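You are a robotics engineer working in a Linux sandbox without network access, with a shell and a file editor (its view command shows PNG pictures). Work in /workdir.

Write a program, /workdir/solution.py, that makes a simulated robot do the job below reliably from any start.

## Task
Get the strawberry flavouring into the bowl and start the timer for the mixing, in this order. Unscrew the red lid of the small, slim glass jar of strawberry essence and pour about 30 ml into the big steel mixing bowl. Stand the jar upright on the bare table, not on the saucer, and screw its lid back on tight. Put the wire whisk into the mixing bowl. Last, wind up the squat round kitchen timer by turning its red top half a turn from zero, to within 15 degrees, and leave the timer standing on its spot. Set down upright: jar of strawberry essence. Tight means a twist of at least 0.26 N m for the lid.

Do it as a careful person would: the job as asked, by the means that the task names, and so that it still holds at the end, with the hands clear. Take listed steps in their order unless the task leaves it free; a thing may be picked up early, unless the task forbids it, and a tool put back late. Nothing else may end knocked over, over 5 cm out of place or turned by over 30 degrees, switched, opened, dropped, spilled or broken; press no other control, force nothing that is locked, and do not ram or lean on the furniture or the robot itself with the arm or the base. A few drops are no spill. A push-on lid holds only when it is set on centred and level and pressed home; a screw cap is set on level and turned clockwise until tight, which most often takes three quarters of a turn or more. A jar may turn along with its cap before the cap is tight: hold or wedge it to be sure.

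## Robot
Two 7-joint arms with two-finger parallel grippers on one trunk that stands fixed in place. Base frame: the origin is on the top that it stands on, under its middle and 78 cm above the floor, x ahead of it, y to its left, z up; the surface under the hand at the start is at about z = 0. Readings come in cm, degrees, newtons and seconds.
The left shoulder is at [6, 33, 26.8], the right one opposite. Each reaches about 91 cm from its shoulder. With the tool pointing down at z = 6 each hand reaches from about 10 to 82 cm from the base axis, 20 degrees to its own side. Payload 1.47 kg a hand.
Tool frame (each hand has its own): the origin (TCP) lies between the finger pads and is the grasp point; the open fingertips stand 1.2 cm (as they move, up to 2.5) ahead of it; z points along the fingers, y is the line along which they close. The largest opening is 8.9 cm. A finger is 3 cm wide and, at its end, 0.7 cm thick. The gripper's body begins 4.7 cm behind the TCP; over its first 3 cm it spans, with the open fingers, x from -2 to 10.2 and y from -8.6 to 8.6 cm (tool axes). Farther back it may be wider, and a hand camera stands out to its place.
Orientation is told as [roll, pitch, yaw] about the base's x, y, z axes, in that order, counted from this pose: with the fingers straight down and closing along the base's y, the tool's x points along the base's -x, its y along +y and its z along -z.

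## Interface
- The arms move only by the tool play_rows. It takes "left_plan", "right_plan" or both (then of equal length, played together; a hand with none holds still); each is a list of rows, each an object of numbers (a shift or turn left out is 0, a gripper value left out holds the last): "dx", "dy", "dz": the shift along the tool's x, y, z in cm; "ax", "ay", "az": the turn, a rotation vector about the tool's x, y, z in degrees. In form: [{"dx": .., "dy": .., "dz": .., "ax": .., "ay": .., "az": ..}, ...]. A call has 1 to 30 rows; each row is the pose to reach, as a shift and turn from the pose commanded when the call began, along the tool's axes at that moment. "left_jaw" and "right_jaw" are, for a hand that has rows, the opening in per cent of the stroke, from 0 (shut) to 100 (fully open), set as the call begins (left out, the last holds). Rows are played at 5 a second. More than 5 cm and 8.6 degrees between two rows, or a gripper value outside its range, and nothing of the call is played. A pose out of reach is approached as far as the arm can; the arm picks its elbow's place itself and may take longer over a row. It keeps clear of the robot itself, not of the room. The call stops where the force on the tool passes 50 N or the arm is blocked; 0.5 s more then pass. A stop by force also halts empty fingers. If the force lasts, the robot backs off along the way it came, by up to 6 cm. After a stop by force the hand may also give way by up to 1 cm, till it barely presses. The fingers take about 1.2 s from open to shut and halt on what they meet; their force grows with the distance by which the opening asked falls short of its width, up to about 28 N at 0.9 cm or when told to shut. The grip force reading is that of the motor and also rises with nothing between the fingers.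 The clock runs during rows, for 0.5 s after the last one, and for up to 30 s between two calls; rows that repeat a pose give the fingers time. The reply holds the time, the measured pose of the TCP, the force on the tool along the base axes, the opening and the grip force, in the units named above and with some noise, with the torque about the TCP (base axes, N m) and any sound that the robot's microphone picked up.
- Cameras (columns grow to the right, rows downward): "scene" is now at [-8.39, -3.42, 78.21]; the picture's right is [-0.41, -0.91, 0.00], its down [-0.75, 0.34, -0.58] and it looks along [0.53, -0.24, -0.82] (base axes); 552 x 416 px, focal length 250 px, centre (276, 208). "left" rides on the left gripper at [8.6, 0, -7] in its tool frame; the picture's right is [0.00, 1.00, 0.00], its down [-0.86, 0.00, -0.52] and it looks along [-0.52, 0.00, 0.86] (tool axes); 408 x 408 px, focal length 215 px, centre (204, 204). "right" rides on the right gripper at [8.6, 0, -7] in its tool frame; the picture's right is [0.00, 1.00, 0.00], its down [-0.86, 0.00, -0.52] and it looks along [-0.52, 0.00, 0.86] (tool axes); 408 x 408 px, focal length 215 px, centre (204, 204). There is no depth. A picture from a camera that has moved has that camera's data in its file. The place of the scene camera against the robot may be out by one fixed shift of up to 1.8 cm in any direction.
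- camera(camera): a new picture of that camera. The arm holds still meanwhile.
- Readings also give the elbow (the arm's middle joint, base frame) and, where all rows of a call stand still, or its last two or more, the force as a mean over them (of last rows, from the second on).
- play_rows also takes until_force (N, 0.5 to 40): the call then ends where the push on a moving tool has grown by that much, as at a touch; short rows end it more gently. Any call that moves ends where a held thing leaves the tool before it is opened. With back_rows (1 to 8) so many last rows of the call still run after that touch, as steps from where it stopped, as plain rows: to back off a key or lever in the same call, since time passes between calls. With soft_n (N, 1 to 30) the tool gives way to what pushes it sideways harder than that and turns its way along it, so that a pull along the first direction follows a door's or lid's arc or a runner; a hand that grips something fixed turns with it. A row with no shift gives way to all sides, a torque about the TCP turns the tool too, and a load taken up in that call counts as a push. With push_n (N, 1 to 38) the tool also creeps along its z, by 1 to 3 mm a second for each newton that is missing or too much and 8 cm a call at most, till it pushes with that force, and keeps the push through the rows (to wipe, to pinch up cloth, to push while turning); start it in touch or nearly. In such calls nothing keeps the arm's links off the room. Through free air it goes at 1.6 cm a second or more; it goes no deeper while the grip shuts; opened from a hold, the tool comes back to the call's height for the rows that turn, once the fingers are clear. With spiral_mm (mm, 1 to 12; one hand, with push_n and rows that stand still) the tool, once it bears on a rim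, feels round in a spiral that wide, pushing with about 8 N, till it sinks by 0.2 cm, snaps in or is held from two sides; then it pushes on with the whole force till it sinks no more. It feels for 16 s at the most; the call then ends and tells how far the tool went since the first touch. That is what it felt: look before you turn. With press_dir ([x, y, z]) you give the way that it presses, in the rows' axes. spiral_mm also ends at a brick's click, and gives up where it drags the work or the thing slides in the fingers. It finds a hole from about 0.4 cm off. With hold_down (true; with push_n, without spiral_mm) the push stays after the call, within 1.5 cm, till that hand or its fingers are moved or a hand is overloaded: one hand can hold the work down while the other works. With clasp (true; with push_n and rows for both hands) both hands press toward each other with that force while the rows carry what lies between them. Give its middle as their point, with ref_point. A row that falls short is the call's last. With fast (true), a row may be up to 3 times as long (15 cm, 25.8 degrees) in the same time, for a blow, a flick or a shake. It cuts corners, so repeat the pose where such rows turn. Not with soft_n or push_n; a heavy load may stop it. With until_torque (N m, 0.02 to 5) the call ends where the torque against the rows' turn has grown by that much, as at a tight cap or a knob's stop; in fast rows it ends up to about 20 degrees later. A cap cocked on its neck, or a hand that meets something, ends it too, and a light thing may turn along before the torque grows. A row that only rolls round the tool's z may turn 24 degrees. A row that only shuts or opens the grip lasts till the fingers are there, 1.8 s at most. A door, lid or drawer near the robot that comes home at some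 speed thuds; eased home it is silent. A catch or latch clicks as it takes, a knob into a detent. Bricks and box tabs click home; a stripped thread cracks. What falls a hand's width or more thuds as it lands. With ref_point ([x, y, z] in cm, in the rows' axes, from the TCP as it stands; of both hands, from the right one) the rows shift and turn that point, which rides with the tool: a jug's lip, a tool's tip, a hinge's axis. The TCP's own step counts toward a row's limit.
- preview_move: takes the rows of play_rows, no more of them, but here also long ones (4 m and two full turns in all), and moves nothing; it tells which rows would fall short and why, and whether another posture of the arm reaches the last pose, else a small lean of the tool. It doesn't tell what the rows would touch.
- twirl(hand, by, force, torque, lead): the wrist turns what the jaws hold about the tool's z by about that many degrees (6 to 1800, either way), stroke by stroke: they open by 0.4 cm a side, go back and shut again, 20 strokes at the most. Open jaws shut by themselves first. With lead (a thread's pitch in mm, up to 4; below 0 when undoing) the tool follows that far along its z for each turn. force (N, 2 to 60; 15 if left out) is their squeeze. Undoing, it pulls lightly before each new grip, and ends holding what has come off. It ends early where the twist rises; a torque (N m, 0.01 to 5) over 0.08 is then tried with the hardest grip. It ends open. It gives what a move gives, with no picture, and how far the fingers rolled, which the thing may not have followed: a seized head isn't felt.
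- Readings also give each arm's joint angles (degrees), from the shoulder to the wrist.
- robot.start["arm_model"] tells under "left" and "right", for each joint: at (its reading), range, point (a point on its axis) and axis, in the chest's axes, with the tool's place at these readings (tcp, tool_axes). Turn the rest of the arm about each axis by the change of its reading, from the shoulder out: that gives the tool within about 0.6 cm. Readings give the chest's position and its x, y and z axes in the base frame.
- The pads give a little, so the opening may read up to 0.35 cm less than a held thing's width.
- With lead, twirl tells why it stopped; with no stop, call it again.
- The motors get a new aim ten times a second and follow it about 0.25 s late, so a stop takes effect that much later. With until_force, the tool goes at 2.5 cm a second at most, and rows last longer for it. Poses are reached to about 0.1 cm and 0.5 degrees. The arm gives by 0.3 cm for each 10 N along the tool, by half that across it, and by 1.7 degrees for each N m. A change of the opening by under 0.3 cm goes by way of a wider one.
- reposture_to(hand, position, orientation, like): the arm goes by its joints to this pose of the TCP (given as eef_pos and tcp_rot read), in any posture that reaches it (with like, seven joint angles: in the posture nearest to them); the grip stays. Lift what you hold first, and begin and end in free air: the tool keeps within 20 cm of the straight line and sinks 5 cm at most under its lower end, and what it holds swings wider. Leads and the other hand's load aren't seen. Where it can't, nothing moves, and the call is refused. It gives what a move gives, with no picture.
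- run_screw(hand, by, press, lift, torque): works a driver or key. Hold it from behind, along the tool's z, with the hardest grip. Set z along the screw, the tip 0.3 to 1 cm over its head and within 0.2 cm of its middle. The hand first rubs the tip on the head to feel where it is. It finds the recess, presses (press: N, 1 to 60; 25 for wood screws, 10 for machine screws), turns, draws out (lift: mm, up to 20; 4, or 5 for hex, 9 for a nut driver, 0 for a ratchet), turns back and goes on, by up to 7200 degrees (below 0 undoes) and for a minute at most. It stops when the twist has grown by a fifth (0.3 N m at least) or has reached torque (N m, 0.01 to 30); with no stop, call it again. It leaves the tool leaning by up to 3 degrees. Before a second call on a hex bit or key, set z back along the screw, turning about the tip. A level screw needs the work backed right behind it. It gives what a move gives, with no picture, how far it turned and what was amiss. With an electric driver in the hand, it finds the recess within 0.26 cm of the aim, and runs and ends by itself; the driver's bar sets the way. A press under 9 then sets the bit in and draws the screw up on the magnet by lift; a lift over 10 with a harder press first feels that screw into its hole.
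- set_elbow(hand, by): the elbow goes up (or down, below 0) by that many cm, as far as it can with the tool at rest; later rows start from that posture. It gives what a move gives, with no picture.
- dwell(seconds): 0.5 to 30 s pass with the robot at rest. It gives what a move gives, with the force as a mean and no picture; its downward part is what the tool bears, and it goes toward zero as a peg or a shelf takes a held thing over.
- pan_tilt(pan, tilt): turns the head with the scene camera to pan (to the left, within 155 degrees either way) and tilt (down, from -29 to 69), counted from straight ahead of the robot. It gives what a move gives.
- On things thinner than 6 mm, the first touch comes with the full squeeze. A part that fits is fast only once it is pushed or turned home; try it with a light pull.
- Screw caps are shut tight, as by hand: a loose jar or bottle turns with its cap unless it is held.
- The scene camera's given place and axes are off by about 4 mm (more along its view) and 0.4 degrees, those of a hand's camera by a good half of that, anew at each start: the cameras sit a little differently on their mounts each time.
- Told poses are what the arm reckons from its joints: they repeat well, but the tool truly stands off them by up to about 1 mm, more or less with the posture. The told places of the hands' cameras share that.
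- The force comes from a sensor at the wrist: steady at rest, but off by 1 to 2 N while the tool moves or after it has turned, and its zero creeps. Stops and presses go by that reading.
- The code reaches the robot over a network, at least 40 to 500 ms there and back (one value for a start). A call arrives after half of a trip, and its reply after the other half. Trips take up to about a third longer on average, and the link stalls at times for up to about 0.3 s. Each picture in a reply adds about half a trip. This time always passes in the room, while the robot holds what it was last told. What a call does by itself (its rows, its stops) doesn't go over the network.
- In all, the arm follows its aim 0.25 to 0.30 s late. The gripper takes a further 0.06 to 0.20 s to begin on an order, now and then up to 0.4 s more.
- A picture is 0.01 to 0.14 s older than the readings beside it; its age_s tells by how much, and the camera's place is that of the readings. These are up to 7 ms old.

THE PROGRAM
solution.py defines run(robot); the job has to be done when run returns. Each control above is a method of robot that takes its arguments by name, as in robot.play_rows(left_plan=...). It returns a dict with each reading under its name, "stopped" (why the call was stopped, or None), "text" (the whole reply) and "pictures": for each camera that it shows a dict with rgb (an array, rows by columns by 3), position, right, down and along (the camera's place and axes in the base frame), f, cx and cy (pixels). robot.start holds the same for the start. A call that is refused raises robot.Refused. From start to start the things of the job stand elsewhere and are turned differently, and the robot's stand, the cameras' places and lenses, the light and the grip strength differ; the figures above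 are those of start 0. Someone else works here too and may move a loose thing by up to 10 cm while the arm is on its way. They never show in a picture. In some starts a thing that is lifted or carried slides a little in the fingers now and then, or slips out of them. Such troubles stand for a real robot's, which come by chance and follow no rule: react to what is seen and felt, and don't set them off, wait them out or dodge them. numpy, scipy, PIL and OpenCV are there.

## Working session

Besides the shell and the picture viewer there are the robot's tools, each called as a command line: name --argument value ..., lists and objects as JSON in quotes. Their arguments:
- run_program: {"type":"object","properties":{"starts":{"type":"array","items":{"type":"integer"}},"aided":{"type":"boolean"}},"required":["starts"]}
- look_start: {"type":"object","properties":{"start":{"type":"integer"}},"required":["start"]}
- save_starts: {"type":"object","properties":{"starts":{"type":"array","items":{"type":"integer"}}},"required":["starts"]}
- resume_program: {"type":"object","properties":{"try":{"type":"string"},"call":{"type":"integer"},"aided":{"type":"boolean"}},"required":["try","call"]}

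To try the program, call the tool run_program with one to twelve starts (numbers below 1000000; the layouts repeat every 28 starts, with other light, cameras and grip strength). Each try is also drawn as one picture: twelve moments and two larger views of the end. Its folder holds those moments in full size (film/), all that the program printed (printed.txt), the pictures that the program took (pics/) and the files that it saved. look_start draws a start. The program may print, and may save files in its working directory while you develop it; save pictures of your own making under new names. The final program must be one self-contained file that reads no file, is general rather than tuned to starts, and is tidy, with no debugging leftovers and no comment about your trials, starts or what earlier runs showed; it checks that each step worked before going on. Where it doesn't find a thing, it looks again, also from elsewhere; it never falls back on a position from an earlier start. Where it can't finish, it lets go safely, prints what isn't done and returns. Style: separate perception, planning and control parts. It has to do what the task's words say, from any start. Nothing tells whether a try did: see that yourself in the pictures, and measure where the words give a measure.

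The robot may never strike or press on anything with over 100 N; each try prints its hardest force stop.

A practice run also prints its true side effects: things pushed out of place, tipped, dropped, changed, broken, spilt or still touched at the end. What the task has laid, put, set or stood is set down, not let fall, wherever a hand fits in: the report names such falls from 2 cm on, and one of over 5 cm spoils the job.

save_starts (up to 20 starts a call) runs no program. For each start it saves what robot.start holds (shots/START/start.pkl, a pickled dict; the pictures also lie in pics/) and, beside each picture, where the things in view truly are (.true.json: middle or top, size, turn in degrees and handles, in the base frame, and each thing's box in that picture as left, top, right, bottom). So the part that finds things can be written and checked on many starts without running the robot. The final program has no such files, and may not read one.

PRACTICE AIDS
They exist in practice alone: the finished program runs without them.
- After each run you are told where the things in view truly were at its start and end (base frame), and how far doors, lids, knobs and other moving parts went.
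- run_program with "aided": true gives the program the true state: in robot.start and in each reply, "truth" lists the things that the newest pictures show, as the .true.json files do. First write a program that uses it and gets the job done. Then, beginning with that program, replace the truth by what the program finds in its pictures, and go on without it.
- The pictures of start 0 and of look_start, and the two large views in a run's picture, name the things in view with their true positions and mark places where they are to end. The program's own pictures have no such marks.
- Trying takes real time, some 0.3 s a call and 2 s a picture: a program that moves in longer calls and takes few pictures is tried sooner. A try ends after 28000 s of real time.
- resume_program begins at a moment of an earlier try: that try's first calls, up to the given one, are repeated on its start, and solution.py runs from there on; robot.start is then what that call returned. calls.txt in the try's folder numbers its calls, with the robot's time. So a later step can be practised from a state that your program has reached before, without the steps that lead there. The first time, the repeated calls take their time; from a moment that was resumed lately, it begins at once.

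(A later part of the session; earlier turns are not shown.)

```bash
cd /workdir/dev/src; cat 30_view.py
```

```text
# ---------------------------------------------------------------- perception

TABLE = (0.0, 90.0, -45.0, 45.0)      # x and y limits of the part that is looked at
REACH = 13.0                          # how far from its last place a thing is looked for


class View:
    """A picture with its camera, and which of its pixels the robot does not cover."""

    def __init__(self, picture, robot_balls):
        self.rgb = np.asarray(picture["rgb"], np.float32)
        self.eye = np.array(picture["position"], float)
        self.axes = np.array([picture["right"], picture["down"], picture["along"]], float)
        self.f, self.centre = float(picture["f"]), np.array([picture["cx"], picture["cy"]], float) - 0.5
        height, width = self.rgb.shape[:2]
        v, u = np.mgrid[:height:2, :width:2]
        rays = np.stack([u - self.centre[0], v - self.centre[1], np.full(u.shape, self.f)], -1) @ self.axes
        self.rays = (rays / norm(rays, axis=-1, keepdims=True)).astype(np.float32)
        self.open = ~self.covered(robot_balls + [0, 0, 0, 0.35])
        top = self.rgb[self.open] if self.open.any() else self.rgb.reshape(-1, 3)
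        self.rgb /= np.maximum(np.median(top, axis=0), 1.0)
        smooth = cv2.GaussianBlur(self.rgb, (0, 0), 0.7)
        self.red = self.rgb[..., 0] - self.rgb[..., 1:].max(axis=-1)
        self.redness = (smooth[..., 0] - smooth[..., 1:].max(axis=-1)) / (smooth.sum(axis=-1) + 0.15)
        self.colour = np.ptp(smooth, axis=-1) / (smooth.sum(axis=-1) + 0.3)
        self.shade = np.log(smooth.mean(axis=-1) + 0.15)
        self.detail = self.shade - cv2.GaussianBlur(self.shade, (0, 0), 3.0)

    def covered(self, balls):
        """The pixels that these balls cover."""
        mask = np.zeros(self.rays.shape[:2], bool)
        for *middle, radius in balls:
            line = (middle - self.eye).astype(np.float32)
            if norm(line) > radius + 2.0:
                mask |= self.rays @ line > math.sqrt(line @ line - radius ** 2)
        return mask.repeat(2, 0).repeat(2, 1)[:self.rgb.shape[0], :self.rgb.shape[1]]

    def without(self, posts):
        """This view with the pixels closed that show any of these posts."""
        other, mask = copy.copy(self), np.zeros(self.open.shape, np.uint8)
        for x, y, radius, height in posts:
            corners = lathe((x, y), ((0, radius + 0.5), (height + 0.3, radius + 0.5)))
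            ahead = corners[(corners - self.eye) @ self.axes[2] > 1.0]
            if len(ahead) > 2:
                cv2.fillConvexPoly(mask, cv2.convexHull(np.clip(self.pixels(ahead), -9999, 9999).astype(np.int32)), 1)
        other.open = self.open & (mask == 0)
        return other

    def pixels(self, points):
        local = (np.asarray(points, float) - self.eye) @ self.axes.T
        return self.centre + self.f * local[..., :2] / np.maximum(local[..., 2:], 1e-3)

    def read(self, image, pixels):
        """Values of an image at a 2D array of pixels, zero outside it."""
        pixels = np.clip(pixels, -10, 5000).astype(np.float32)
        return cv2.remap(image.astype(np.float32), pixels[..., 0], pixels[..., 1], cv2.INTER_LINEAR)

    def flat(self, image, points):
        """An image laid on a 2D array of points, and where it is valid there."""
        pixels = self.pixels(points)
        return self.read(image, pixels), self.read(self.open, pixels) > 0.99


def sheet(limits, z, cell):
    """A level grid of points."""
    x, y = np.meshgrid(np.arange(limits[0], limits[1], cell), np.arange(limits[2], limits[3], cell),
                       indexing="ij")
    return np.stack([x, y, np.full(x.shape, z)], -1)


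def around(place, reach=REACH):
    return TABLE if place is None else (place[0] - reach, place[0] + reach, place[1] - reach, place[1] + reach)


def within(points, limits, avoid=()):
    """Which points lie inside the limits and outside the (place, radius) circles to avoid."""
    x, y = points[..., 0], points[..., 1]
    inside = (x >= limits[0]) & (x <= limits[1]) & (y >= limits[2]) & (y <= limits[3])
    for place, radius in avoid:
        inside &= np.hypot(x - place[0], y - place[1]) > radius
    return inside


def stencil(reach, cell):
    n = int(reach / cell) + 1
    return np.mgrid[-n:n + 1, -n:n + 1] * cell


def sweep(image, kernel):
    return cv2.filter2D(image.astype(np.float32), -1, kernel.astype(np.float32), borderType=cv2.BORDER_CONSTANT)


def peak(score, points):
    index = np.unravel_index(np.argmax(score), score.shape)
    return points[index], float(score[index])


def edge_lines(view, points, cell, faint):
    """Edge directions on a level grid as doubled angles (cos, sin), and where they are valid."""
    shade, valid = view.flat(view.shade, points)
    valid = ndimage.binary_erosion(valid, iterations=2)
    gx, gy = np.gradient(cv2.GaussianBlur(shade, (0, 0), 0.6), cell)
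    weight = valid / (gx ** 2 + gy ** 2 + faint ** 2)
    return (gx ** 2 - gy ** 2) * weight, 2 * gx * gy * weight, valid


def find_red_top(views, height, radius, near=None):
    """The middle of a round red top of this radius at this height, or None."""
    cell = 0.25
    points = sheet(around(near), height, cell)
    r = np.hypot(*stencil(radius + 1.8, cell))
    disc, ring = r < 0.9 * radius, (r > radius + 0.4) & (r < radius + 1.5)
    total, seen = 0.0, 0.0
    for view in views:
        red, valid = view.flat(np.clip((view.redness - 0.1) / 0.1, 0, 1), points)
        gaudy, _ = view.flat(np.clip((view.colour - 0.1) / 0.1, 0, 1), points)
        total += sweep(red * valid, disc) / disc.sum() - sweep(gaudy * valid, ring) / ring.sum()
        seen += sweep(valid, disc) / disc.sum()
    place, score = peak(total / np.maximum(seen + 0.2, 1.0), points)
    note("red top", height, place, score)  # DEV
    return place if score > 0.4 else None


def fit_red_top(view, top, rings):
    """The middle of a round red top, from its outline on the side away from the table, or None."""
    circle = heading(np.arange(0, 360, 5.0))
    shape = np.vstack([circle * radius + UP * z for z, radius in rings])
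    top = np.array(top, float)
    for span in (1.2, 0.5, 0.35):
        middle, scale = view.pixels(top), view.f / ((top - view.eye) @ view.axes[2])
        upward = azimuth(view.pixels(top + UP) - middle)
        normals = heading(upward + np.linspace(-105, 105, 43))[:, :2]
        outline = view.pixels(top + shape)
        contacts = np.argmax(normals @ outline.T, axis=1)
        steps = np.linspace(-span, span, 41) * scale
        probes = outline[contacts][:, None] + steps[None, :, None] * normals[:, None]
        profile = view.read(view.red, probes)
        inside, outside = profile[:, :8].max(axis=1), profile[:, -3:].mean(axis=1)
        level = (inside + outside) / 2
        last = np.clip(40 - np.argmax(profile[:, ::-1] > level[:, None], axis=1), 0, 39)
        a, b = (profile[np.arange(len(last)), last + k] for k in (0, 1))
        offsets = steps[last] + (steps[1] - steps[0]) * (a - level) / np.maximum(a - b, 1e-6)
        good = (inside > 0.15) & (outside < 0.4 * inside) & (view.read(view.open, probes).min(axis=1) > 0.99)
        if good.sum() < 20:
            return None
        slopes = [np.sum((view.pixels(top + shape[contacts] + 0.01 * axis) - outline[contacts]) * normals, axis=1)
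                  for axis in np.eye(3)[:2]]
        A = np.column_stack([100 * slopes[0], 100 * slopes[1], np.full(len(normals), scale)])[good]
        fit = optimize.least_squares(lambda x: A @ x - offsets[good], np.zeros(3), loss="cauchy", f_scale=0.5)
        top[:2] += fit.x[:2]
    note("fit top", top, fit.x[2], np.median(np.abs(fit.fun)) / scale, good.sum())  # DEV
    return top if abs(fit.x[2]) < 0.35 and np.median(np.abs(fit.fun)) < 0.05 * scale else None


def without_bias(sightings, yaws):
    """From sightings at two yaws: the true place, and the camera's own error, which turns with the hand."""
    first, second = (turn(UP * yaw)[:2, :2] for yaw in yaws)
    bias = at(np.linalg.solve(first - second, (sightings[0] - sightings[1])[:2]), 0.0)
    return sightings[0] - turn(UP * yaws[0]) @ bias, bias


def red_share(view, points):
    """The share of a 2D array of points that looks red."""
    return float((view.flat(view.redness, points)[0] > 0.12).mean())


def lid_share(view, jar, height):
    """How much of the near side of a lid on this jar is seen at this height."""
    side = heading(azimuth(view.eye - jar) + np.linspace(-65, 65, 27)) * LID_RADIUS
    return red_share(view, np.array([at(jar, height + dz) + side for dz in (-0.15, 0.0, 0.15)]))


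def puddle_share(view, bowl):
    """How much of the bowl's floor is red."""
    return red_share(view, sheet(around(bowl, 3.0), BOWL_FLOOR, 0.3))


def neck_patterns(view, mouths):
    """What the glass of the open jar's rim and thread looks like, for each supposed middle of its mouth."""
    toward = azimuth(view.eye - mouths.mean(axis=0))
    wall = [heading(toward + np.linspace(-80, 80, 25)) * MOUTH_RADIUS + z * UP for z in np.arange(-1.6, 0, 0.07)]
    rim = [heading(toward + np.linspace(0, 360, 50)) * (MOUTH_RADIUS + dr) for dr in np.arange(-0.4, 0.3, 0.1)]
    patterns = view.read(view.detail, view.pixels(mouths[:, None] + np.vstack(wall + rim)))
    patterns -= patterns.mean(axis=1, keepdims=True)
    return patterns / (norm(patterns, axis=1, keepdims=True) + 1e-6)


def find_neck(view, pattern, near):
    """The middle of the mouth whose neck once showed this pattern, or None."""
    for reach, cell in ((2.5, 0.08), (0.15, 0.02)):
        mouths = sheet(around(near, reach), JAR_HEIGHT, cell).reshape(-1, 3)
        near, score = peak(neck_patterns(view, mouths) @ pattern, mouths)
    note("neck", near, score)  # DEV
    return near if score > 0.35 else None


def find_rim(views, height, radius, near=None):
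    """The middle of a level round rim, or None."""
    cell = 0.4
    points = sheet(around(near, REACH + radius + 1), height, cell)
    x, y = stencil(radius + 1, cell)
    ring = np.exp(-0.5 * ((np.hypot(x, y) - radius + 0.2) / 0.35) ** 2)
    ring /= ring.sum()
    double = 2 * np.arctan2(y, x)
    total, seen = 0.0, 0.0
    for view in views:
        cos, sin, valid = edge_lines(view, points, cell, 0.08)
        total += sweep(cos, ring * np.cos(double)) + sweep(sin, ring * np.sin(double))
        seen += sweep(valid, ring)
    scores = total / (seen + 0.35) * within(points, around(near))
    place, score = peak(scores, points)
    note("rim", radius, place, score, np.where(norm(points - place, axis=-1) > 3, scores, 0).max())  # DEV
    return place if score > 0.3 else None


class Strip:
    """A grid laid along a direction, for means over rectangles beside each of its points."""

    def __init__(self, middle, bearing, dip, reach, cell):
        along, aside = stencil(reach, cell)[..., None]
        self.points = middle + along * tilted(bearing, dip) + aside * heading(bearing + 90)
        self.cell = cell

    def mean(self, layer, along, aside):
        size = [round((b - a) / self.cell / 2) * 2 + 1 for a, b in (aside, along)]
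        shift = [-round((a + b) / self.cell / 2) for a, b in (along, aside)]
        return np.roll(cv2.blur(layer.astype(np.float32), size), shift, (0, 1))


def whisk_likeness(views, strip):
    """From afar, a whisk shows as a bright colourless bar with lengthwise edges, and wires ahead of it."""
    half, shine, layers, seen = WHISK_HANDLE / 2, 0.0, 0.0, 0.0
    spans = ((0.4 - half, 0), (0, half - 0.4))
    for view in views:
        shade, _ = view.flat(view.shade, strip.points)
        gaudy, _ = view.flat(np.clip((view.colour - 0.06) / 0.08, 0, 1), strip.points)
        crosswise, _, valid = edge_lines(view, strip.points, strip.cell, 0.12)
        contrasts = [strip.mean(shade, span, (-0.6, 0.6)) - strip.mean(shade, span, side)
                     for span in spans for side in ((-2.0, -1.1), (1.1, 2.0))]
        whole = strip.mean(valid, (-half, half), (-2.0, 2.0)) > 0.95
        shine = np.maximum(shine, np.min(contrasts, axis=0) * whole)
        layers, seen = layers + np.array([-crosswise, gaudy * valid]), seen + valid
    lengthwise, gaudy = layers / (np.maximum(seen, 1.5) + 0.3)
    handle = np.minimum(*[strip.mean(lengthwise, span, (-1.2, 1.2)) for span in spans])
    wires = np.minimum(*[strip.mean(lengthwise, (half + a, half + a + 4), (-1.3, 1.3)) for a in (1, 5)])
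    marks = np.clip([shine / 0.15, handle / 0.3, wires / 0.12], 0, 1.5)
    return marks.prod(axis=0) ** (1 / 3) - 6 * strip.mean(gaudy, (-half, half), (-3.2, 3.2))


def handle_likeness(view, strip):
    """From close by, the round steel handle shows as strong lengthwise streaks that end at its rear."""
    half, width = WHISK_HANDLE / 2, (-0.8, 0.8)
    streaks, wires = (-edge_lines(view, strip.points, strip.cell, faint)[0] for faint in (0.7, 0.15))
    gaudy, _ = view.flat(np.clip((view.colour - 0.06) / 0.08, 0, 1), strip.points)
    body = np.sqrt(np.clip([strip.mean(streaks, span, width) for span in ((-half, 0), (0, half))], 0, 1).prod(axis=0))
    flanks = sum(strip.mean(streaks, (-half, half), side) for side in ((-2.4, -1.2), (1.2, 2.4)))
    end = strip.mean(streaks, (-half, 2.5 - half), width) - strip.mean(streaks, (-2.5 - half, -half), width)
    ahead = np.clip(strip.mean(wires, (half + 1, half + 7), (-1.3, 1.3)) / 0.2, 0, 1)
    return (body + (end - flanks) / 2) * ahead - strip.mean(gaudy, (-half, half), width)


def best_strip(measure, middle, reach, cell, bearings, dip=0.0):
    """The place, score and bearing at which a measure of strips is highest."""
    found = []
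    for bearing in bearings:
        strip = Strip(middle, bearing, dip, reach + WHISK_HANDLE + 5, cell)
        inside = within(strip.points, TABLE) & ~within(strip.points, TABLE, [(middle, reach)])
        found.append((*peak(np.where(inside, measure(strip), -1), strip.points), bearing))
    return max(found, key=lambda match: match[1])


def find_whisk(views):
    """The middle of the whisk's handle and the bearing of its head, anywhere on the table, or None."""
    measure = partial(whisk_likeness, views)
    place, score, bearing = best_strip(measure, at((40, 0), HANDLE_HEIGHT), 55, 0.35, range(0, 360, 8))
    note("whisk", place, bearing, score)  # DEV
    if score < 0.9:
        return None
    place, _, bearing = best_strip(measure, place, 2.0, 0.2, bearing + np.arange(-6, 7, 2))
    return place, wrap(bearing)


def fit_whisk(view, near, dip=0.0):
    """The middle of the whisk's handle and the bearing of its head in a close view, or None."""
    measure = partial(handle_likeness, view)
    place, score, bearing = best_strip(measure, near, REACH, 0.2, range(0, 360, 8), dip)
    note("whisk fit", place, bearing, score)  # DEV
    if score < 0.22:
        return None
    place, _, bearing = best_strip(measure, place, 1.5, 0.1, bearing + np.arange(-6, 7), dip)
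    return place, wrap(bearing)


def find_clutter(views, known):
    """Posts that cover whatever else lies on the table: places that no view shows smooth and colourless."""
    views, masks = [view.without(known) for view in views], []
    for view in views:
        slope = np.hypot(*np.gradient(cv2.GaussianBlur(view.shade, (0, 0), 1.0)))
        masks.append(ndimage.binary_closing(((slope > 0.025) | (view.colour > 0.075)) & view.open, iterations=2))
    ground = sheet(TABLE, 0.0, 1.0)
    solid = np.zeros(ground.shape[:2], bool)
    for z in np.arange(1.5, CLUTTER_HEIGHT):
        sights = [view.flat(mask, ground + z * UP) for view, mask in zip(views, masks)]
        busy = sum(valid & (share > 0.3) for share, valid in sights)
        solid |= (busy >= 3) & (busy == sum(valid for _, valid in sights))
    solid &= within(ground, TABLE, [(place, place[2] + 3.5) for place in known])
    solid = ndimage.binary_opening(ndimage.binary_fill_holes(solid), np.ones((2, 2)))
    return np.array([post(place, 1.2, CLUTTER_HEIGHT) for place in ground[::2, ::2][solid[::2, ::2]]]).reshape(-1, 4)
```

```bash
cd /workdir/dev/src; cat 40_table.py 50_plan.py
```

```text
def whisk_balls(middle, axis):
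    along = np.linspace(-WHISK_HANDLE / 2, WHISK_TIP - HEAD_RADIUS, 18)
    radius = np.interp(along, [WHISK_HANDLE / 2, WHISK_TIP - 6], [HANDLE_RADIUS, HEAD_RADIUS])
    return np.column_stack([middle + along[:, None] * axis, radius])


class Table:
    """Where the things were last seen: the middles of their tops and rims, and the whisk's line.

    The lid has a place of its own only while it lies on the table.
    """

    SIZES = {"timer": (TIMER_RADIUS, TIMER_HEIGHT), "jar": (JAR_RADIUS, CAPPED_HEIGHT + SAUCER_FLOOR),
             "lid": (LID_RADIUS, LID_HEIGHT), "saucer": (SAUCER_RADIUS, SAUCER_RIM),
             "bowl": (BOWL_RADIUS, BOWL_HEIGHT)}

    def __init__(self):
        self.timer = self.jar = self.lid = self.saucer = self.bowl = self.whisk = None
        self.clutter = np.zeros((0, 4))

    def missing(self):
        return [name for name in ("timer", "jar", "saucer", "bowl", "whisk") if getattr(self, name) is None]

    def posts(self, *but):
        """The known things as posts, all but the named ones."""
        posts = [post(getattr(self, name), *size) for name, size in self.SIZES.items()
                 if name not in but and getattr(self, name) is not None]
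        if "whisk" not in but and self.whisk is not None:
            posts += [post(ball, ball[3], ball[2] + ball[3]) for ball in whisk_balls(*self.whisk)]
        return np.array(posts).reshape(-1, 4)

    def obstacles(self, *but):
        return np.vstack([self.posts(*but), self.clutter])

    def put(self, name, place):
        """Takes note of a round thing's place. The jar stands higher on the saucer than beside it."""
        setattr(self, name, at(place, self.SIZES[name][1]))
        if self.jar is not None:
            on_saucer = self.saucer is not None and gap(self.jar, self.saucer) < SAUCER_RADIUS - JAR_RADIUS
            self.jar = at(self.jar, CAPPED_HEIGHT + SAUCER_FLOOR * on_saucer)

    def find(self, name, views, near):
        """The place of a round thing in the views, or None. Things that it could be taken for are masked."""
        radius, height = self.SIZES[name]
        if name in ("bowl", "saucer"):
            return find_rim([view.without(self.posts(name)) for view in views], height, radius, near)
        views = [view.without(self.posts(name, "saucer", "bowl", "whisk")) for view in views]
        if name == "timer":
            return find_red_top(views, height - 0.6, radius - 0.1, near)
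        return find_red_top(views, near[2] if name == "jar" and near is not None else height, LID_RADIUS, near)

    def spot(self, name, views, anywhere=False):
        """Looks for a thing in the views, near its last place or anywhere, and tells whether it was seen."""
        if name == "whisk":
            views = [view.without(self.posts(name, "saucer")) for view in views]
            found = find_whisk(views) if anywhere else fit_whisk(views[0], self.whisk[0])
            if found is not None:
                self.whisk = found[0], tilted(found[1], -WHISK_PITCH)
        else:
            near = self.jar if name == "saucer" else None if anywhere else getattr(self, name)
            found = self.find(name, views, near)
            if found is not None:
                self.put(name, found)
        return found is not None

    def refresh(self, views, *names):
        """Takes note of things that have been moved. One that is not seen is taken to be where it was."""
        for name in names:
            found = self.find(name, views, getattr(self, name))
            if found is not None and gap(found, getattr(self, name)) > 3.0:
                note("MOVED", name, found)  # DEV
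                self.put(name, found)

# ---------------------------------------------------------------- planning

TRAVEL_HEIGHT, HOVER_HEIGHT = 34.0, 21.0
LID_OPENING, TIMER_OPENING, JAR_OPENING, WHISK_OPENING = 5.2, 7.6, 7.2, 5.0
LID_GRIP, TIMER_GRIP = 0.9, 0.1             # the TCP's height over the top that it grips
HOLD_HEIGHT, HOLD_DIP, HOLD_DEPTH, HOLD_BACK = 5.0, 12.0, 0.8, 3.0
POUR_TILT, POUR_HEIGHT = 84.5, 18.5         # at this tilt the slim jar gives off 30 ml and stops by itself
JAR_LIFT, LID_LIFT = 17.5, 4.5
CARRY_HEIGHT, WHISK_SLOPE = 24.0, 33.0
PARKED = np.array([75.0, -52, -46, 115, -36, 104, 32])  # an idle arm: high on its own side, elbow and shoulder out

Roll = namedtuple("Roll", "first last posture")         # yaws of a hand that points down; first to last is clockwise
Hold = namedtuple("Hold", "spot bearing posture")
WhiskPlan = namedtuple("WhiskPlan", "hand dip posture bearing")


def doorway(linkage, pose):
    """The pose at travelling height from which a low pose is entered."""
    p = at(pose.p, max(pose.p[2], TRAVEL_HEIGHT))
    wrist = p - 25 * pose.R[:, 2] - linkage.shoulder
    excess = math.hypot(wrist[0], wrist[1]) - math.sqrt(max(62.0 ** 2 - wrist[2] ** 2, 0.0))
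    return Pose(p - heading(azimuth(wrist)) * max(excess, 0.0), pose.R)


def parked_balls(linkage):
    """A parked arm, with the margin that the robot keeps round it."""
    return linkage.balls(PARKED, FULL_OPENING) + [0, 0, 0, 2.2]


def room(balls, posts, bodies):
    """The smallest gap from balls to the posts and to other balls."""
    return min(post_gap(balls, posts), ball_gap(balls, bodies))


def plan_roll(linkage, point, opening, posts, bodies, spans, need=1.0):
    """The first of the spans through which a hand that points down at this point can roll freely, or None."""
    outward = azimuth(point - linkage.shoulder) + 180
    postures = linkage.postures(Pose(point, downward(outward)))
    ladder = [Pose(at(point, z), downward(outward)) for z in np.linspace(point[2], HOVER_HEIGHT, 3)]
    track = linkage.follow(ladder, postures[0]) if postures else None
    if track is None:
        return None
    rolls = np.arange(linkage.low[6] + 15, linkage.high[6] - 15, 5.0)
    gaps = np.array([min(room(linkage.balls(np.r_[q[:6], roll], opening), posts, bodies) for q in track)
                     for roll in rolls])
    for span in spans:
        n = span // 5
        worst = np.array([gaps[i:i + n + 1].min() for i in range(len(rolls) - n)])
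        middles = rolls[:len(worst)] + span / 2
        i = np.argmax(np.minimum(worst, 3.5) - 0.002 * np.abs(middles))
        if worst[i] >= need:
            yaw = outward + linkage.sense * (middles[i] - track[0][6])
            note("roll", point, span, yaw, float(worst[i]))  # DEV
            return Roll(yaw + span / 2, yaw - span / 2, np.r_[track[-1][:6], middles[i] + linkage.sense * span / 2])
    return None


def holding_pose(spot, bearing, back=0.0):
    """The hand round the body of a jar that stands on this spot, or drawn back from there."""
    R = sideways(bearing, HOLD_DIP)
    return Pose(at(spot, HOLD_HEIGHT) - HOLD_DEPTH * R[:, 2] - back * heading(bearing), R)


def holding_room(spot, bearing, posts):
    hand = hand_balls(JAR_OPENING)
    return min(post_gap(placed(hand, holding_pose(spot, bearing, back)), posts) for back in (0, HOLD_BACK))


def carrying_way(start, end, posts):
    """Places of the jar's foot on the straight way between two spots, just above whatever is under it."""
    way = np.linspace(at(start, 0), at(end, 0), 2 + int(gap(start, end)))
    near = norm(way[:, None, :2] - posts[:, :2], axis=-1) < posts[:, 2] + JAR_RADIUS + 2.5
    return way + UP * (1.2 + (near * posts[:, 3]).max(axis=1, keepdims=True))


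def holding_choices(table, holder, turner):
    """Spots and bearings for holding the jar with room round the hand, the best first."""
    posts, spots = table.obstacles("jar"), sheet((14, 56, -34, 16), 0.0, 1.5).reshape(-1, 3)
    spots = spots[within(spots, TABLE, [(table.timer, 11), (table.saucer, 11.5), (table.bowl, BOWL_RADIUS + 6),
                                        (table.whisk[0], 12), (turner.shoulder, 24)])]
    known, choices = table.posts("jar"), []
    for spot in spots:
        if post_gap(np.array([[*spot, JAR_RADIUS]]), posts) < 2.5:
            continue
        nearby = posts[norm(posts[:, :2] - spot[:2], axis=1) < 40 + posts[:, 2]]
        cost = (0.04 * gap(spot, table.jar) + 0.25 * carrying_way(table.jar, spot, known)[:, 2].max()
                + 0.15 * max(0, 31 - gap(spot, turner.shoulder)) + 0.3 * max(0, 14 - gap(spot, table.timer)))
        for bearing in range(-180, -89, 10):
            if 28 < gap(spot - 25 * heading(bearing), holder.shoulder) < 57:
                free = holding_room(spot, bearing, nearby)
                if free > 0.8:
                    choices.append((cost - min(free, 3.5), spot, bearing))
    return [choice[1:] for choice in sorted(choices, key=lambda choice: choice[0])]


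def plan_hold(table, holder, turner):
    """A bare spot on which one hand can hold the jar from the side while the other works its lid from above."""
    posts, best = table.obstacles("jar"), (0, None)
    for rank, (spot, bearing) in enumerate(holding_choices(table, holder, turner)[:150]):
        back = holding_pose(spot, bearing, HOLD_BACK)
        entry = shifted(back, HOVER_HEIGHT * UP)
        posture = next(iter(holder.postures(entry)), None)
        track = posture is not None and holder.follow(between(entry, [back, holding_pose(spot, bearing)], 6, 10), posture)
        balls = holder.balls(track[-1], 2 * JAR_RADIUS) if track else None
        if track and room(balls, posts, trunk_balls()) > 0.8:
            roll = plan_lid_roll(table, "jar", turner, balls, at(spot, CAPPED_HEIGHT))
            if roll and roll.first - roll.last > best[0]:
                best = roll.first - roll.last, Hold(spot, bearing, posture)
        if best[0] >= (50 if rank < 20 else 30):
            break
    if best[1]: note("hold", best[1].spot, best[1].bearing, rank, best[0], float(holding_room(*best[1][:2], posts)))  # DEV
    return best[1]


def plan_lid_roll(table, name, linkage, other_arm, top=None):
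    """The roll for a hand on the lid, be that on the jar or on the table; or None."""
    point = (getattr(table, name) if top is None else top) + LID_GRIP * UP
    spans = (90, 75, 65, 55, 45, 35) if name == "jar" else (270, 180, 120, 90, 60, 35)
    return plan_roll(linkage, point, LID_OPENING, table.obstacles(name), np.vstack([other_arm, trunk_balls()]), spans)


def plan_lid_spot(table, linkage, start, joints, other_arm):
    """A bare spot on which the hand can lay the lid without turning, and take it again; or None."""
    spots = sheet((12, 52, -40, 6), 0.0, 2.0).reshape(-1, 3)
    posts, bodies, choices = table.obstacles(), np.vstack([other_arm, trunk_balls()]), []
    for spot in spots[within(spots, TABLE, [(linkage.shoulder, 24), (table.timer, 10), (table.jar, 10)])]:
        pose = Pose(at(spot, LID_HEIGHT + LID_GRIP), start.R)
        hand = placed(hand_balls(LID_OPENING + 1), pose)
        free = min(post_gap(hand, posts), ball_gap(hand, bodies) - 3)
        if free > 1.0:
            choices.append((0.1 * gap(spot, start.p) + 0.1 * max(0, 30 - gap(spot, linkage.shoulder))
                            - min(free, 5.0), pose))
    for _, pose in sorted(choices, key=lambda choice: choice[0])[:30]:
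        track = linkage.follow(between(start, [Pose(at(pose.p, start.p[2]), pose.R), pose], 4, 10), joints)
        gaps = [ball_gap(linkage.balls(q, LID_OPENING), bodies) for q in track or []]
        if gaps and min(gaps) > 0.8 and plan_lid_roll(table, "lid", linkage, other_arm, at(pose.p, LID_HEIGHT)):
            return pose
    return None


def watching_pose(linkage, bowl):
    """The right hand beside and above the bowl, where its camera sees the rim and the floor."""
    return doorway(linkage, Pose(at(bowl, 38) + [-6, -20, 0], downward(75)))


def pouring_poses(bowl, bearing, tilts):
    """The holding hand as it tips the jar to its left, with the lip over the bowl and the foot above its rim."""
    upright = holding_pose(np.zeros(3), bearing)
    left = heading(bearing + 90)
    lip = JAR_HEIGHT * UP + MOUTH_RADIUS * left - upright.p
    poses = []
    for tilt in tilts:
        tip = turn(-tilt * heading(bearing))
        target = at(bowl, POUR_HEIGHT + max(0.0, 14 * math.cos(math.radians(tilt)) - 4)) - 2 * left
        poses.append(Pose(target - tip @ lip, tip @ upright.R))
    return poses


def plan_pour(table, linkage, start, joints, other_arm):
    """The bearing of the hand for pouring: one that its joints allow, with the wrist on the near side; or None."""
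    posts, bodies, choices = table.obstacles("jar", "bowl"), np.vstack([other_arm, trunk_balls()]), []
    for bearing in range(-120, -29, 5):
        track = linkage.follow(between(start, pouring_poses(table.bowl, bearing, (0, 35, 70, POUR_TILT + 3)), 6, 15),
                               joints)
        if track is not None:
            bend = min(q[5] for q in track)
            free = min(room(linkage.balls(q, 2 * JAR_RADIUS), posts, bodies) for q in track)
            if free > 2 and bend > 20:
                swing = max(-70 - bearing, 0.1 * (bearing + 70))
                choices.append((max(0, 50 - bend) + swing + 5 * max(0, 5 - free), bearing))
    note("pour", sorted(choices)[:2])  # DEV
    return min(choices)[1] if choices else None


def whisk_grasp(whisk, dip):
    """The hand on the rear half of the handle, its fingertips just clear of the table."""
    middle, axis = whisk
    R, lean = sideways(azimuth(axis), dip), math.radians(90 - dip)
    height = 0.3 + finger_reach(2 * HANDLE_RADIUS) * math.cos(lean) + 1.5 * math.sin(lean)
    handle = middle - 1.6 * axis
    return Pose(handle - R[:, 2] * (height - handle[2]) / math.cos(lean), R)


def whisk_route(whisk, dip, bowl, bearing):
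    """The hand's way with the whisk: off the table, over the bowl, head down, and onto the bowl's floor and rim."""
    grasp, (middle, axis) = whisk_grasp(whisk, dip), whisk
    drawn = shifted(grasp, 3 * UP - 4 * heading(azimuth(axis)))
    R = sideways(bearing, dip + WHISK_PITCH + WHISK_SLOPE)
    head = R @ grasp.R.T @ (middle + (WHISK_TIP - HEAD_RADIUS) * axis - grasp.p)
    resting = Pose(at(bowl, BOWL_FLOOR + HEAD_RADIUS) + 4.0 * heading(bearing) - head, R)
    over = at(resting.p, CARRY_HEIGHT)
    raised = Pose(at(drawn.p - 3 * heading(azimuth(axis)), CARRY_HEIGHT), drawn.R)
    return [drawn, raised, Pose(over, sideways(bearing, dip)), Pose(over, R), resting]


def whisk_in_bowl(bowl, bearing):
    axis = tilted(bearing, WHISK_SLOPE)
    return at(bowl, BOWL_FLOOR + HEAD_RADIUS) + 4.0 * heading(bearing) - (WHISK_TIP - HEAD_RADIUS) * axis, axis


def whisk_cost(table, linkage, dip, posture, bearing, bodies):
    """How awkward it is to take the whisk to the bowl in this way, or None where it cannot be done."""
    grasp = whisk_grasp(table.whisk, dip)
    path = between(Pose(at(grasp.p, HOVER_HEIGHT), grasp.R),
                   [grasp] + whisk_route(table.whisk, dip, table.bowl, bearing), 9, 20)
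    track = linkage.follow(path, posture)
    if track is None or min(q[5] for q in track) < 12:
        return None
    posts = table.posts("whisk", "bowl", "saucer")
    free = min(room(linkage.balls(q, WHISK_OPENING), posts, bodies) for q in track)
    stretch = max(norm(pose.p - 25 * pose.R[:, 2] - linkage.shoulder) for pose in path)
    handle = min(gap(ball, table.timer) for ball in whisk_balls(*whisk_in_bowl(table.bowl, bearing)))
    if free < 1.5:
        return None
    return (2 * max(0, stretch - 57) + 3 * max(0, 15 - handle) + 3 * max(0, 4 - free) + 0.1 * (90 - dip)
            + 0.03 * abs(wrap(bearing - azimuth(table.whisk[1]))))


def plan_whisk(table, linkages):
    """Which hand takes the whisk, how steeply, and which way its head will point in the bowl; or None."""
    choices = []
    for hand, other in (HANDS, HANDS[::-1]):
        linkage, bodies = linkages[hand], np.vstack([parked_balls(linkages[other]), trunk_balls()])
        toward = azimuth(table.bowl - linkage.shoulder)
        for dip in (75, 65, 55, 47):
            grasp = whisk_grasp(table.whisk, dip)
            for posture in linkage.postures(Pose(at(grasp.p, HOVER_HEIGHT), grasp.R))[:1]:
                for bearing in toward + np.arange(-50, 51, 25):
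                    cost = whisk_cost(table, linkage, dip, posture, bearing, bodies)
                    if cost is not None:
                        choices.append((cost, WhiskPlan(hand, dip, posture, bearing)))
    note("whisk plans", len(choices), min([c[0] for c in choices] + [99.0]))  # DEV
    return min(choices, key=lambda choice: choice[0])[1] if choices else None


def plan_timer(table, linkages):
    """The hand and the roll that wind the timer in the fewest strokes, or None."""
    point, posts = table.timer + TIMER_GRIP * UP, table.posts("timer")
    order = sorted((HANDS, HANDS[::-1]), key=lambda pair: abs(gap(point, linkages[pair[0]].shoulder) - 38))
    for span, need in ((185, 2.0), (95, 2.0), (65, 1.5), (50, 1.0), (35, 0.3)):
        for hand, other in order:
            bodies = np.vstack([parked_balls(linkages[other]), trunk_balls()])
            roll = plan_roll(linkages[hand], point, TIMER_OPENING, posts, bodies, [span], need)
            if roll and gap(point, linkages[hand].shoulder) > 23:
                return hand, roll
    return None
```

```bash
cd /workdir/dev/src; cat 60_arm.py
```

```text
# ---------------------------------------------------------------- control: arms


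class Arm:
    """One arm. Poses are absolute; aim is the pose that was last commanded, load the width of what is held."""

    def __init__(self, rig, hand):
        self.rig, self.hand = rig, hand
        self.linkage = Linkage(rig.robot.start, hand)
        self.aim, self.load = self.pose, 0.0

    @property
    def other(self):
        return next(arm for arm in self.rig.arms.values() if arm is not self)

    @property
    def pose(self):
        return pose_in(self.rig.reading, self.hand)

    @property
    def joints(self):
        return np.array(self.rig.reading[self.hand + "_joint angles"], float)

    @property
    def yaw(self):
        return self.linkage.yaw(self.pose, self.joints)

    @property
    def opening(self):
        return self.rig.reading[self.hand + "_gripper_width"]

    @property
    def force(self):
        """The force on the tool, as a mean where the call gives one."""
        reading = self.rig.reading
        return np.array(reading.get(self.hand + "_mean force") or reading[self.hand + "_wrist_force"], float)

    @property
    def twist(self):
        """Counter-clockwise torque on the tool about the vertical."""
        return self.rig.reading[self.hand + "_moment"][2]

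    def balls(self):
        return self.linkage.balls(self.joints, self.opening)

    def off(self, pose):
        """How far the tool is from a pose, in cm and degrees."""
        now = self.pose
        return norm(now.p - pose.p), norm(rotvec(now.R.T @ pose.R))

    def play(self, poses, opening=None, **options):
        """Plays the poses as rows and tells why they were stopped, or None."""
        options = {name: value for name, value in options.items() if value is not None}
        hand, other = hand_balls(self.opening), self.other.balls()
        if min(ball_gap(placed(hand, pose), other) for pose in poses) < -0.5:
            return "the other arm is in the way"
        if opening is not None:
            self.load = 0.0
            options[self.hand + "_jaw"] = min(100.0, 100.0 * opening / FULL_OPENING)
        for first in range(0, len(poses), 30):
            part, (p, R) = poses[first:first + 30], self.aim
            rows = [dict(zip(("dx", "dy", "dz", "ax", "ay", "az"),
                             np.r_[R.T @ (pose.p - p), rotvec(R.T @ pose.R)].tolist())) for pose in part]
            stopped = self.rig.call("play_rows", **{self.hand + "_plan": rows}, **options)
            if self.opening < self.load / 2:
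                self.load = 0.0
                raise Slipped(f"the {self.hand} hand lost what it held")
            if stopped:
                return stopped
            self.aim = part[-1]
            distance, angle = self.off(self.aim)
            if distance > 1.2 or angle > 4:
                self.aim = self.pose
                return f"{distance:.1f} cm and {angle:.0f} degrees short"
        return None

    def attempt(self, *waypoints, step=3.0, angle=7.0, rest=0, **options):
        poses = between(self.aim, waypoints, step, angle)
        return self.play(poses + poses[-1:] * rest, **options)

    def move(self, *waypoints, **options):
        stopped = self.attempt(*waypoints, **options)
        if stopped:
            raise Trouble(f"the {self.hand} hand did not get to its place ({stopped})")

    def swivel(self, yaw, point):
        """Rolls the open hand, which points down, to a yaw, and then sets it at the point."""
        by = yaw - self.linkage.yaw(self.aim, self.joints)
        spins = np.linspace(0, by, 1 + math.ceil(abs(by) / 20))
        poses = [Pose(self.aim.p, self.aim.R @ turn(-spin * UP)) for spin in spins]
        stopped = self.play(poses[1:] + between(poses[-1], [Pose(point, downward(yaw))] * 2, 2, 7))
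        if stopped:
            raise Trouble(f"the {self.hand} hand could not roll ({stopped})")

    def carry(self, point, yaw):
        """Takes a hand that points down to a point, and rolls it to a yaw on the way."""
        way = zip(np.linspace(self.aim.p, point, 4), np.linspace(self.yaw, yaw, 4))
        self.move(*[Pose(place, downward(angle)) for place, angle in way][1:], step=1.5)

    def press(self, force):
        """Bears down with this force on what the fingers hold, and gives way to the sides."""
        slack = self.force
        for _ in range(4):
            excess = self.force - slack - force * UP
            if norm(excess) > 1.5:
                self.move(shifted(self.aim, np.clip(excess * (0.025, 0.025, 0.04), -0.4, 0.4)), rest=2)

    def feel_down(self, depth, force=3.0):
        """Sinks by up to depth cm and tells whether it touched."""
        return self.attempt(shifted(self.aim, -depth * UP), step=0.2, until_force=force) is not None

    def feel_round(self, width):
        """Presses what the hand holds into a fit that is up to width cm off."""
        self.play([self.aim] * 2, push_n=8, spiral_mm=10 * width)
        self.aim = self.pose

    def set_fingers(self, opening):
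        self.play([self.aim], opening=opening)

    def grip(self, width):
        """Shuts the fingers and tells whether a thing of this width is between them."""
        self.set_fingers(0.0)
        self.load = width if self.holds(width) else 0.0
        return self.holds(width)

    def holds(self, width):
        return width - 0.45 < self.opening < width + 0.3

    def hover(self):
        """Goes straight up, clear of the things."""
        if self.aim.p[2] < HOVER_HEIGHT - 0.5:
            self.move(Pose(at(self.aim.p, HOVER_HEIGHT), self.aim.R))

    def rise(self):
        """Goes up to the travelling height, drawing in where the reach asks for it."""
        self.hover()
        if self.aim.p[2] < TRAVEL_HEIGHT - 2:
            self.move(doorway(self.linkage, self.aim), step=4.0)

    def fly(self, pose, posture=None, opening=FULL_OPENING):
        """Takes the empty hand over everything on the table to a pose above it."""
        entry = doorway(self.linkage, pose)
        if posture is None:
            posture = next(iter(self.linkage.postures(entry)), None)
        if posture is None:
            raise Trouble(f"the {self.hand} arm cannot reach {np.round(pose.p)}")
        self.rise()
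        like = self.linkage.solve(entry, posture)
        self.reposture(entry, posture if like is None else like)
        self.move(pose, step=4.0, rest=1, opening=opening)

    def reposture(self, pose, like):
        angles = Rotation.from_matrix(pose.R @ FINGERS_DOWN).as_euler("xyz", degrees=True)
        stopped = self.rig.call("reposture_to", hand=self.hand, position=pose.p.tolist(),
                                orientation=angles.tolist(), like=like.tolist())
        self.aim = self.pose
        if stopped:
            raise Trouble(f"the {self.hand} arm was stopped on its way ({stopped})")

    def let_go(self):
        """Sets down what the hand still holds, opens the fingers and rises."""
        if self.load:
            self.feel_down(self.aim.p[2])
        self.set_fingers(self.opening + 3)
        self.rise()

    def park(self):
        if np.abs(self.joints - PARKED).max() > 10:
            self.rise()
            self.reposture(self.linkage.forward(PARKED)[0], PARKED)

    def look(self):
        """The view from this hand. The other arm is left in it, as it may be behind what is looked at."""
        return self.rig.look(self.hand, [self])


class Rig:
    """The robot with its newest reading."""

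    def __init__(self, robot):
        self.robot, self.reading = robot, robot.start
        self.arms = {hand: Arm(self, hand) for hand in HANDS}

    def call(self, name, **arguments):
        try:
            self.reading = getattr(self.robot, name)(**arguments)
        except self.robot.Refused as refusal:
            raise Trouble(f"{name} was refused ({refusal})") from refusal
        if self.reading["stopped"]:
            for arm in self.arms.values():
                arm.aim = arm.pose
        return self.reading["stopped"]

    def look(self, camera, hiding=None):
        picture = self.robot.camera(camera=camera)["pictures"][camera]
        return View(picture, np.vstack([arm.balls() for arm in hiding or self.arms.values()]))
```

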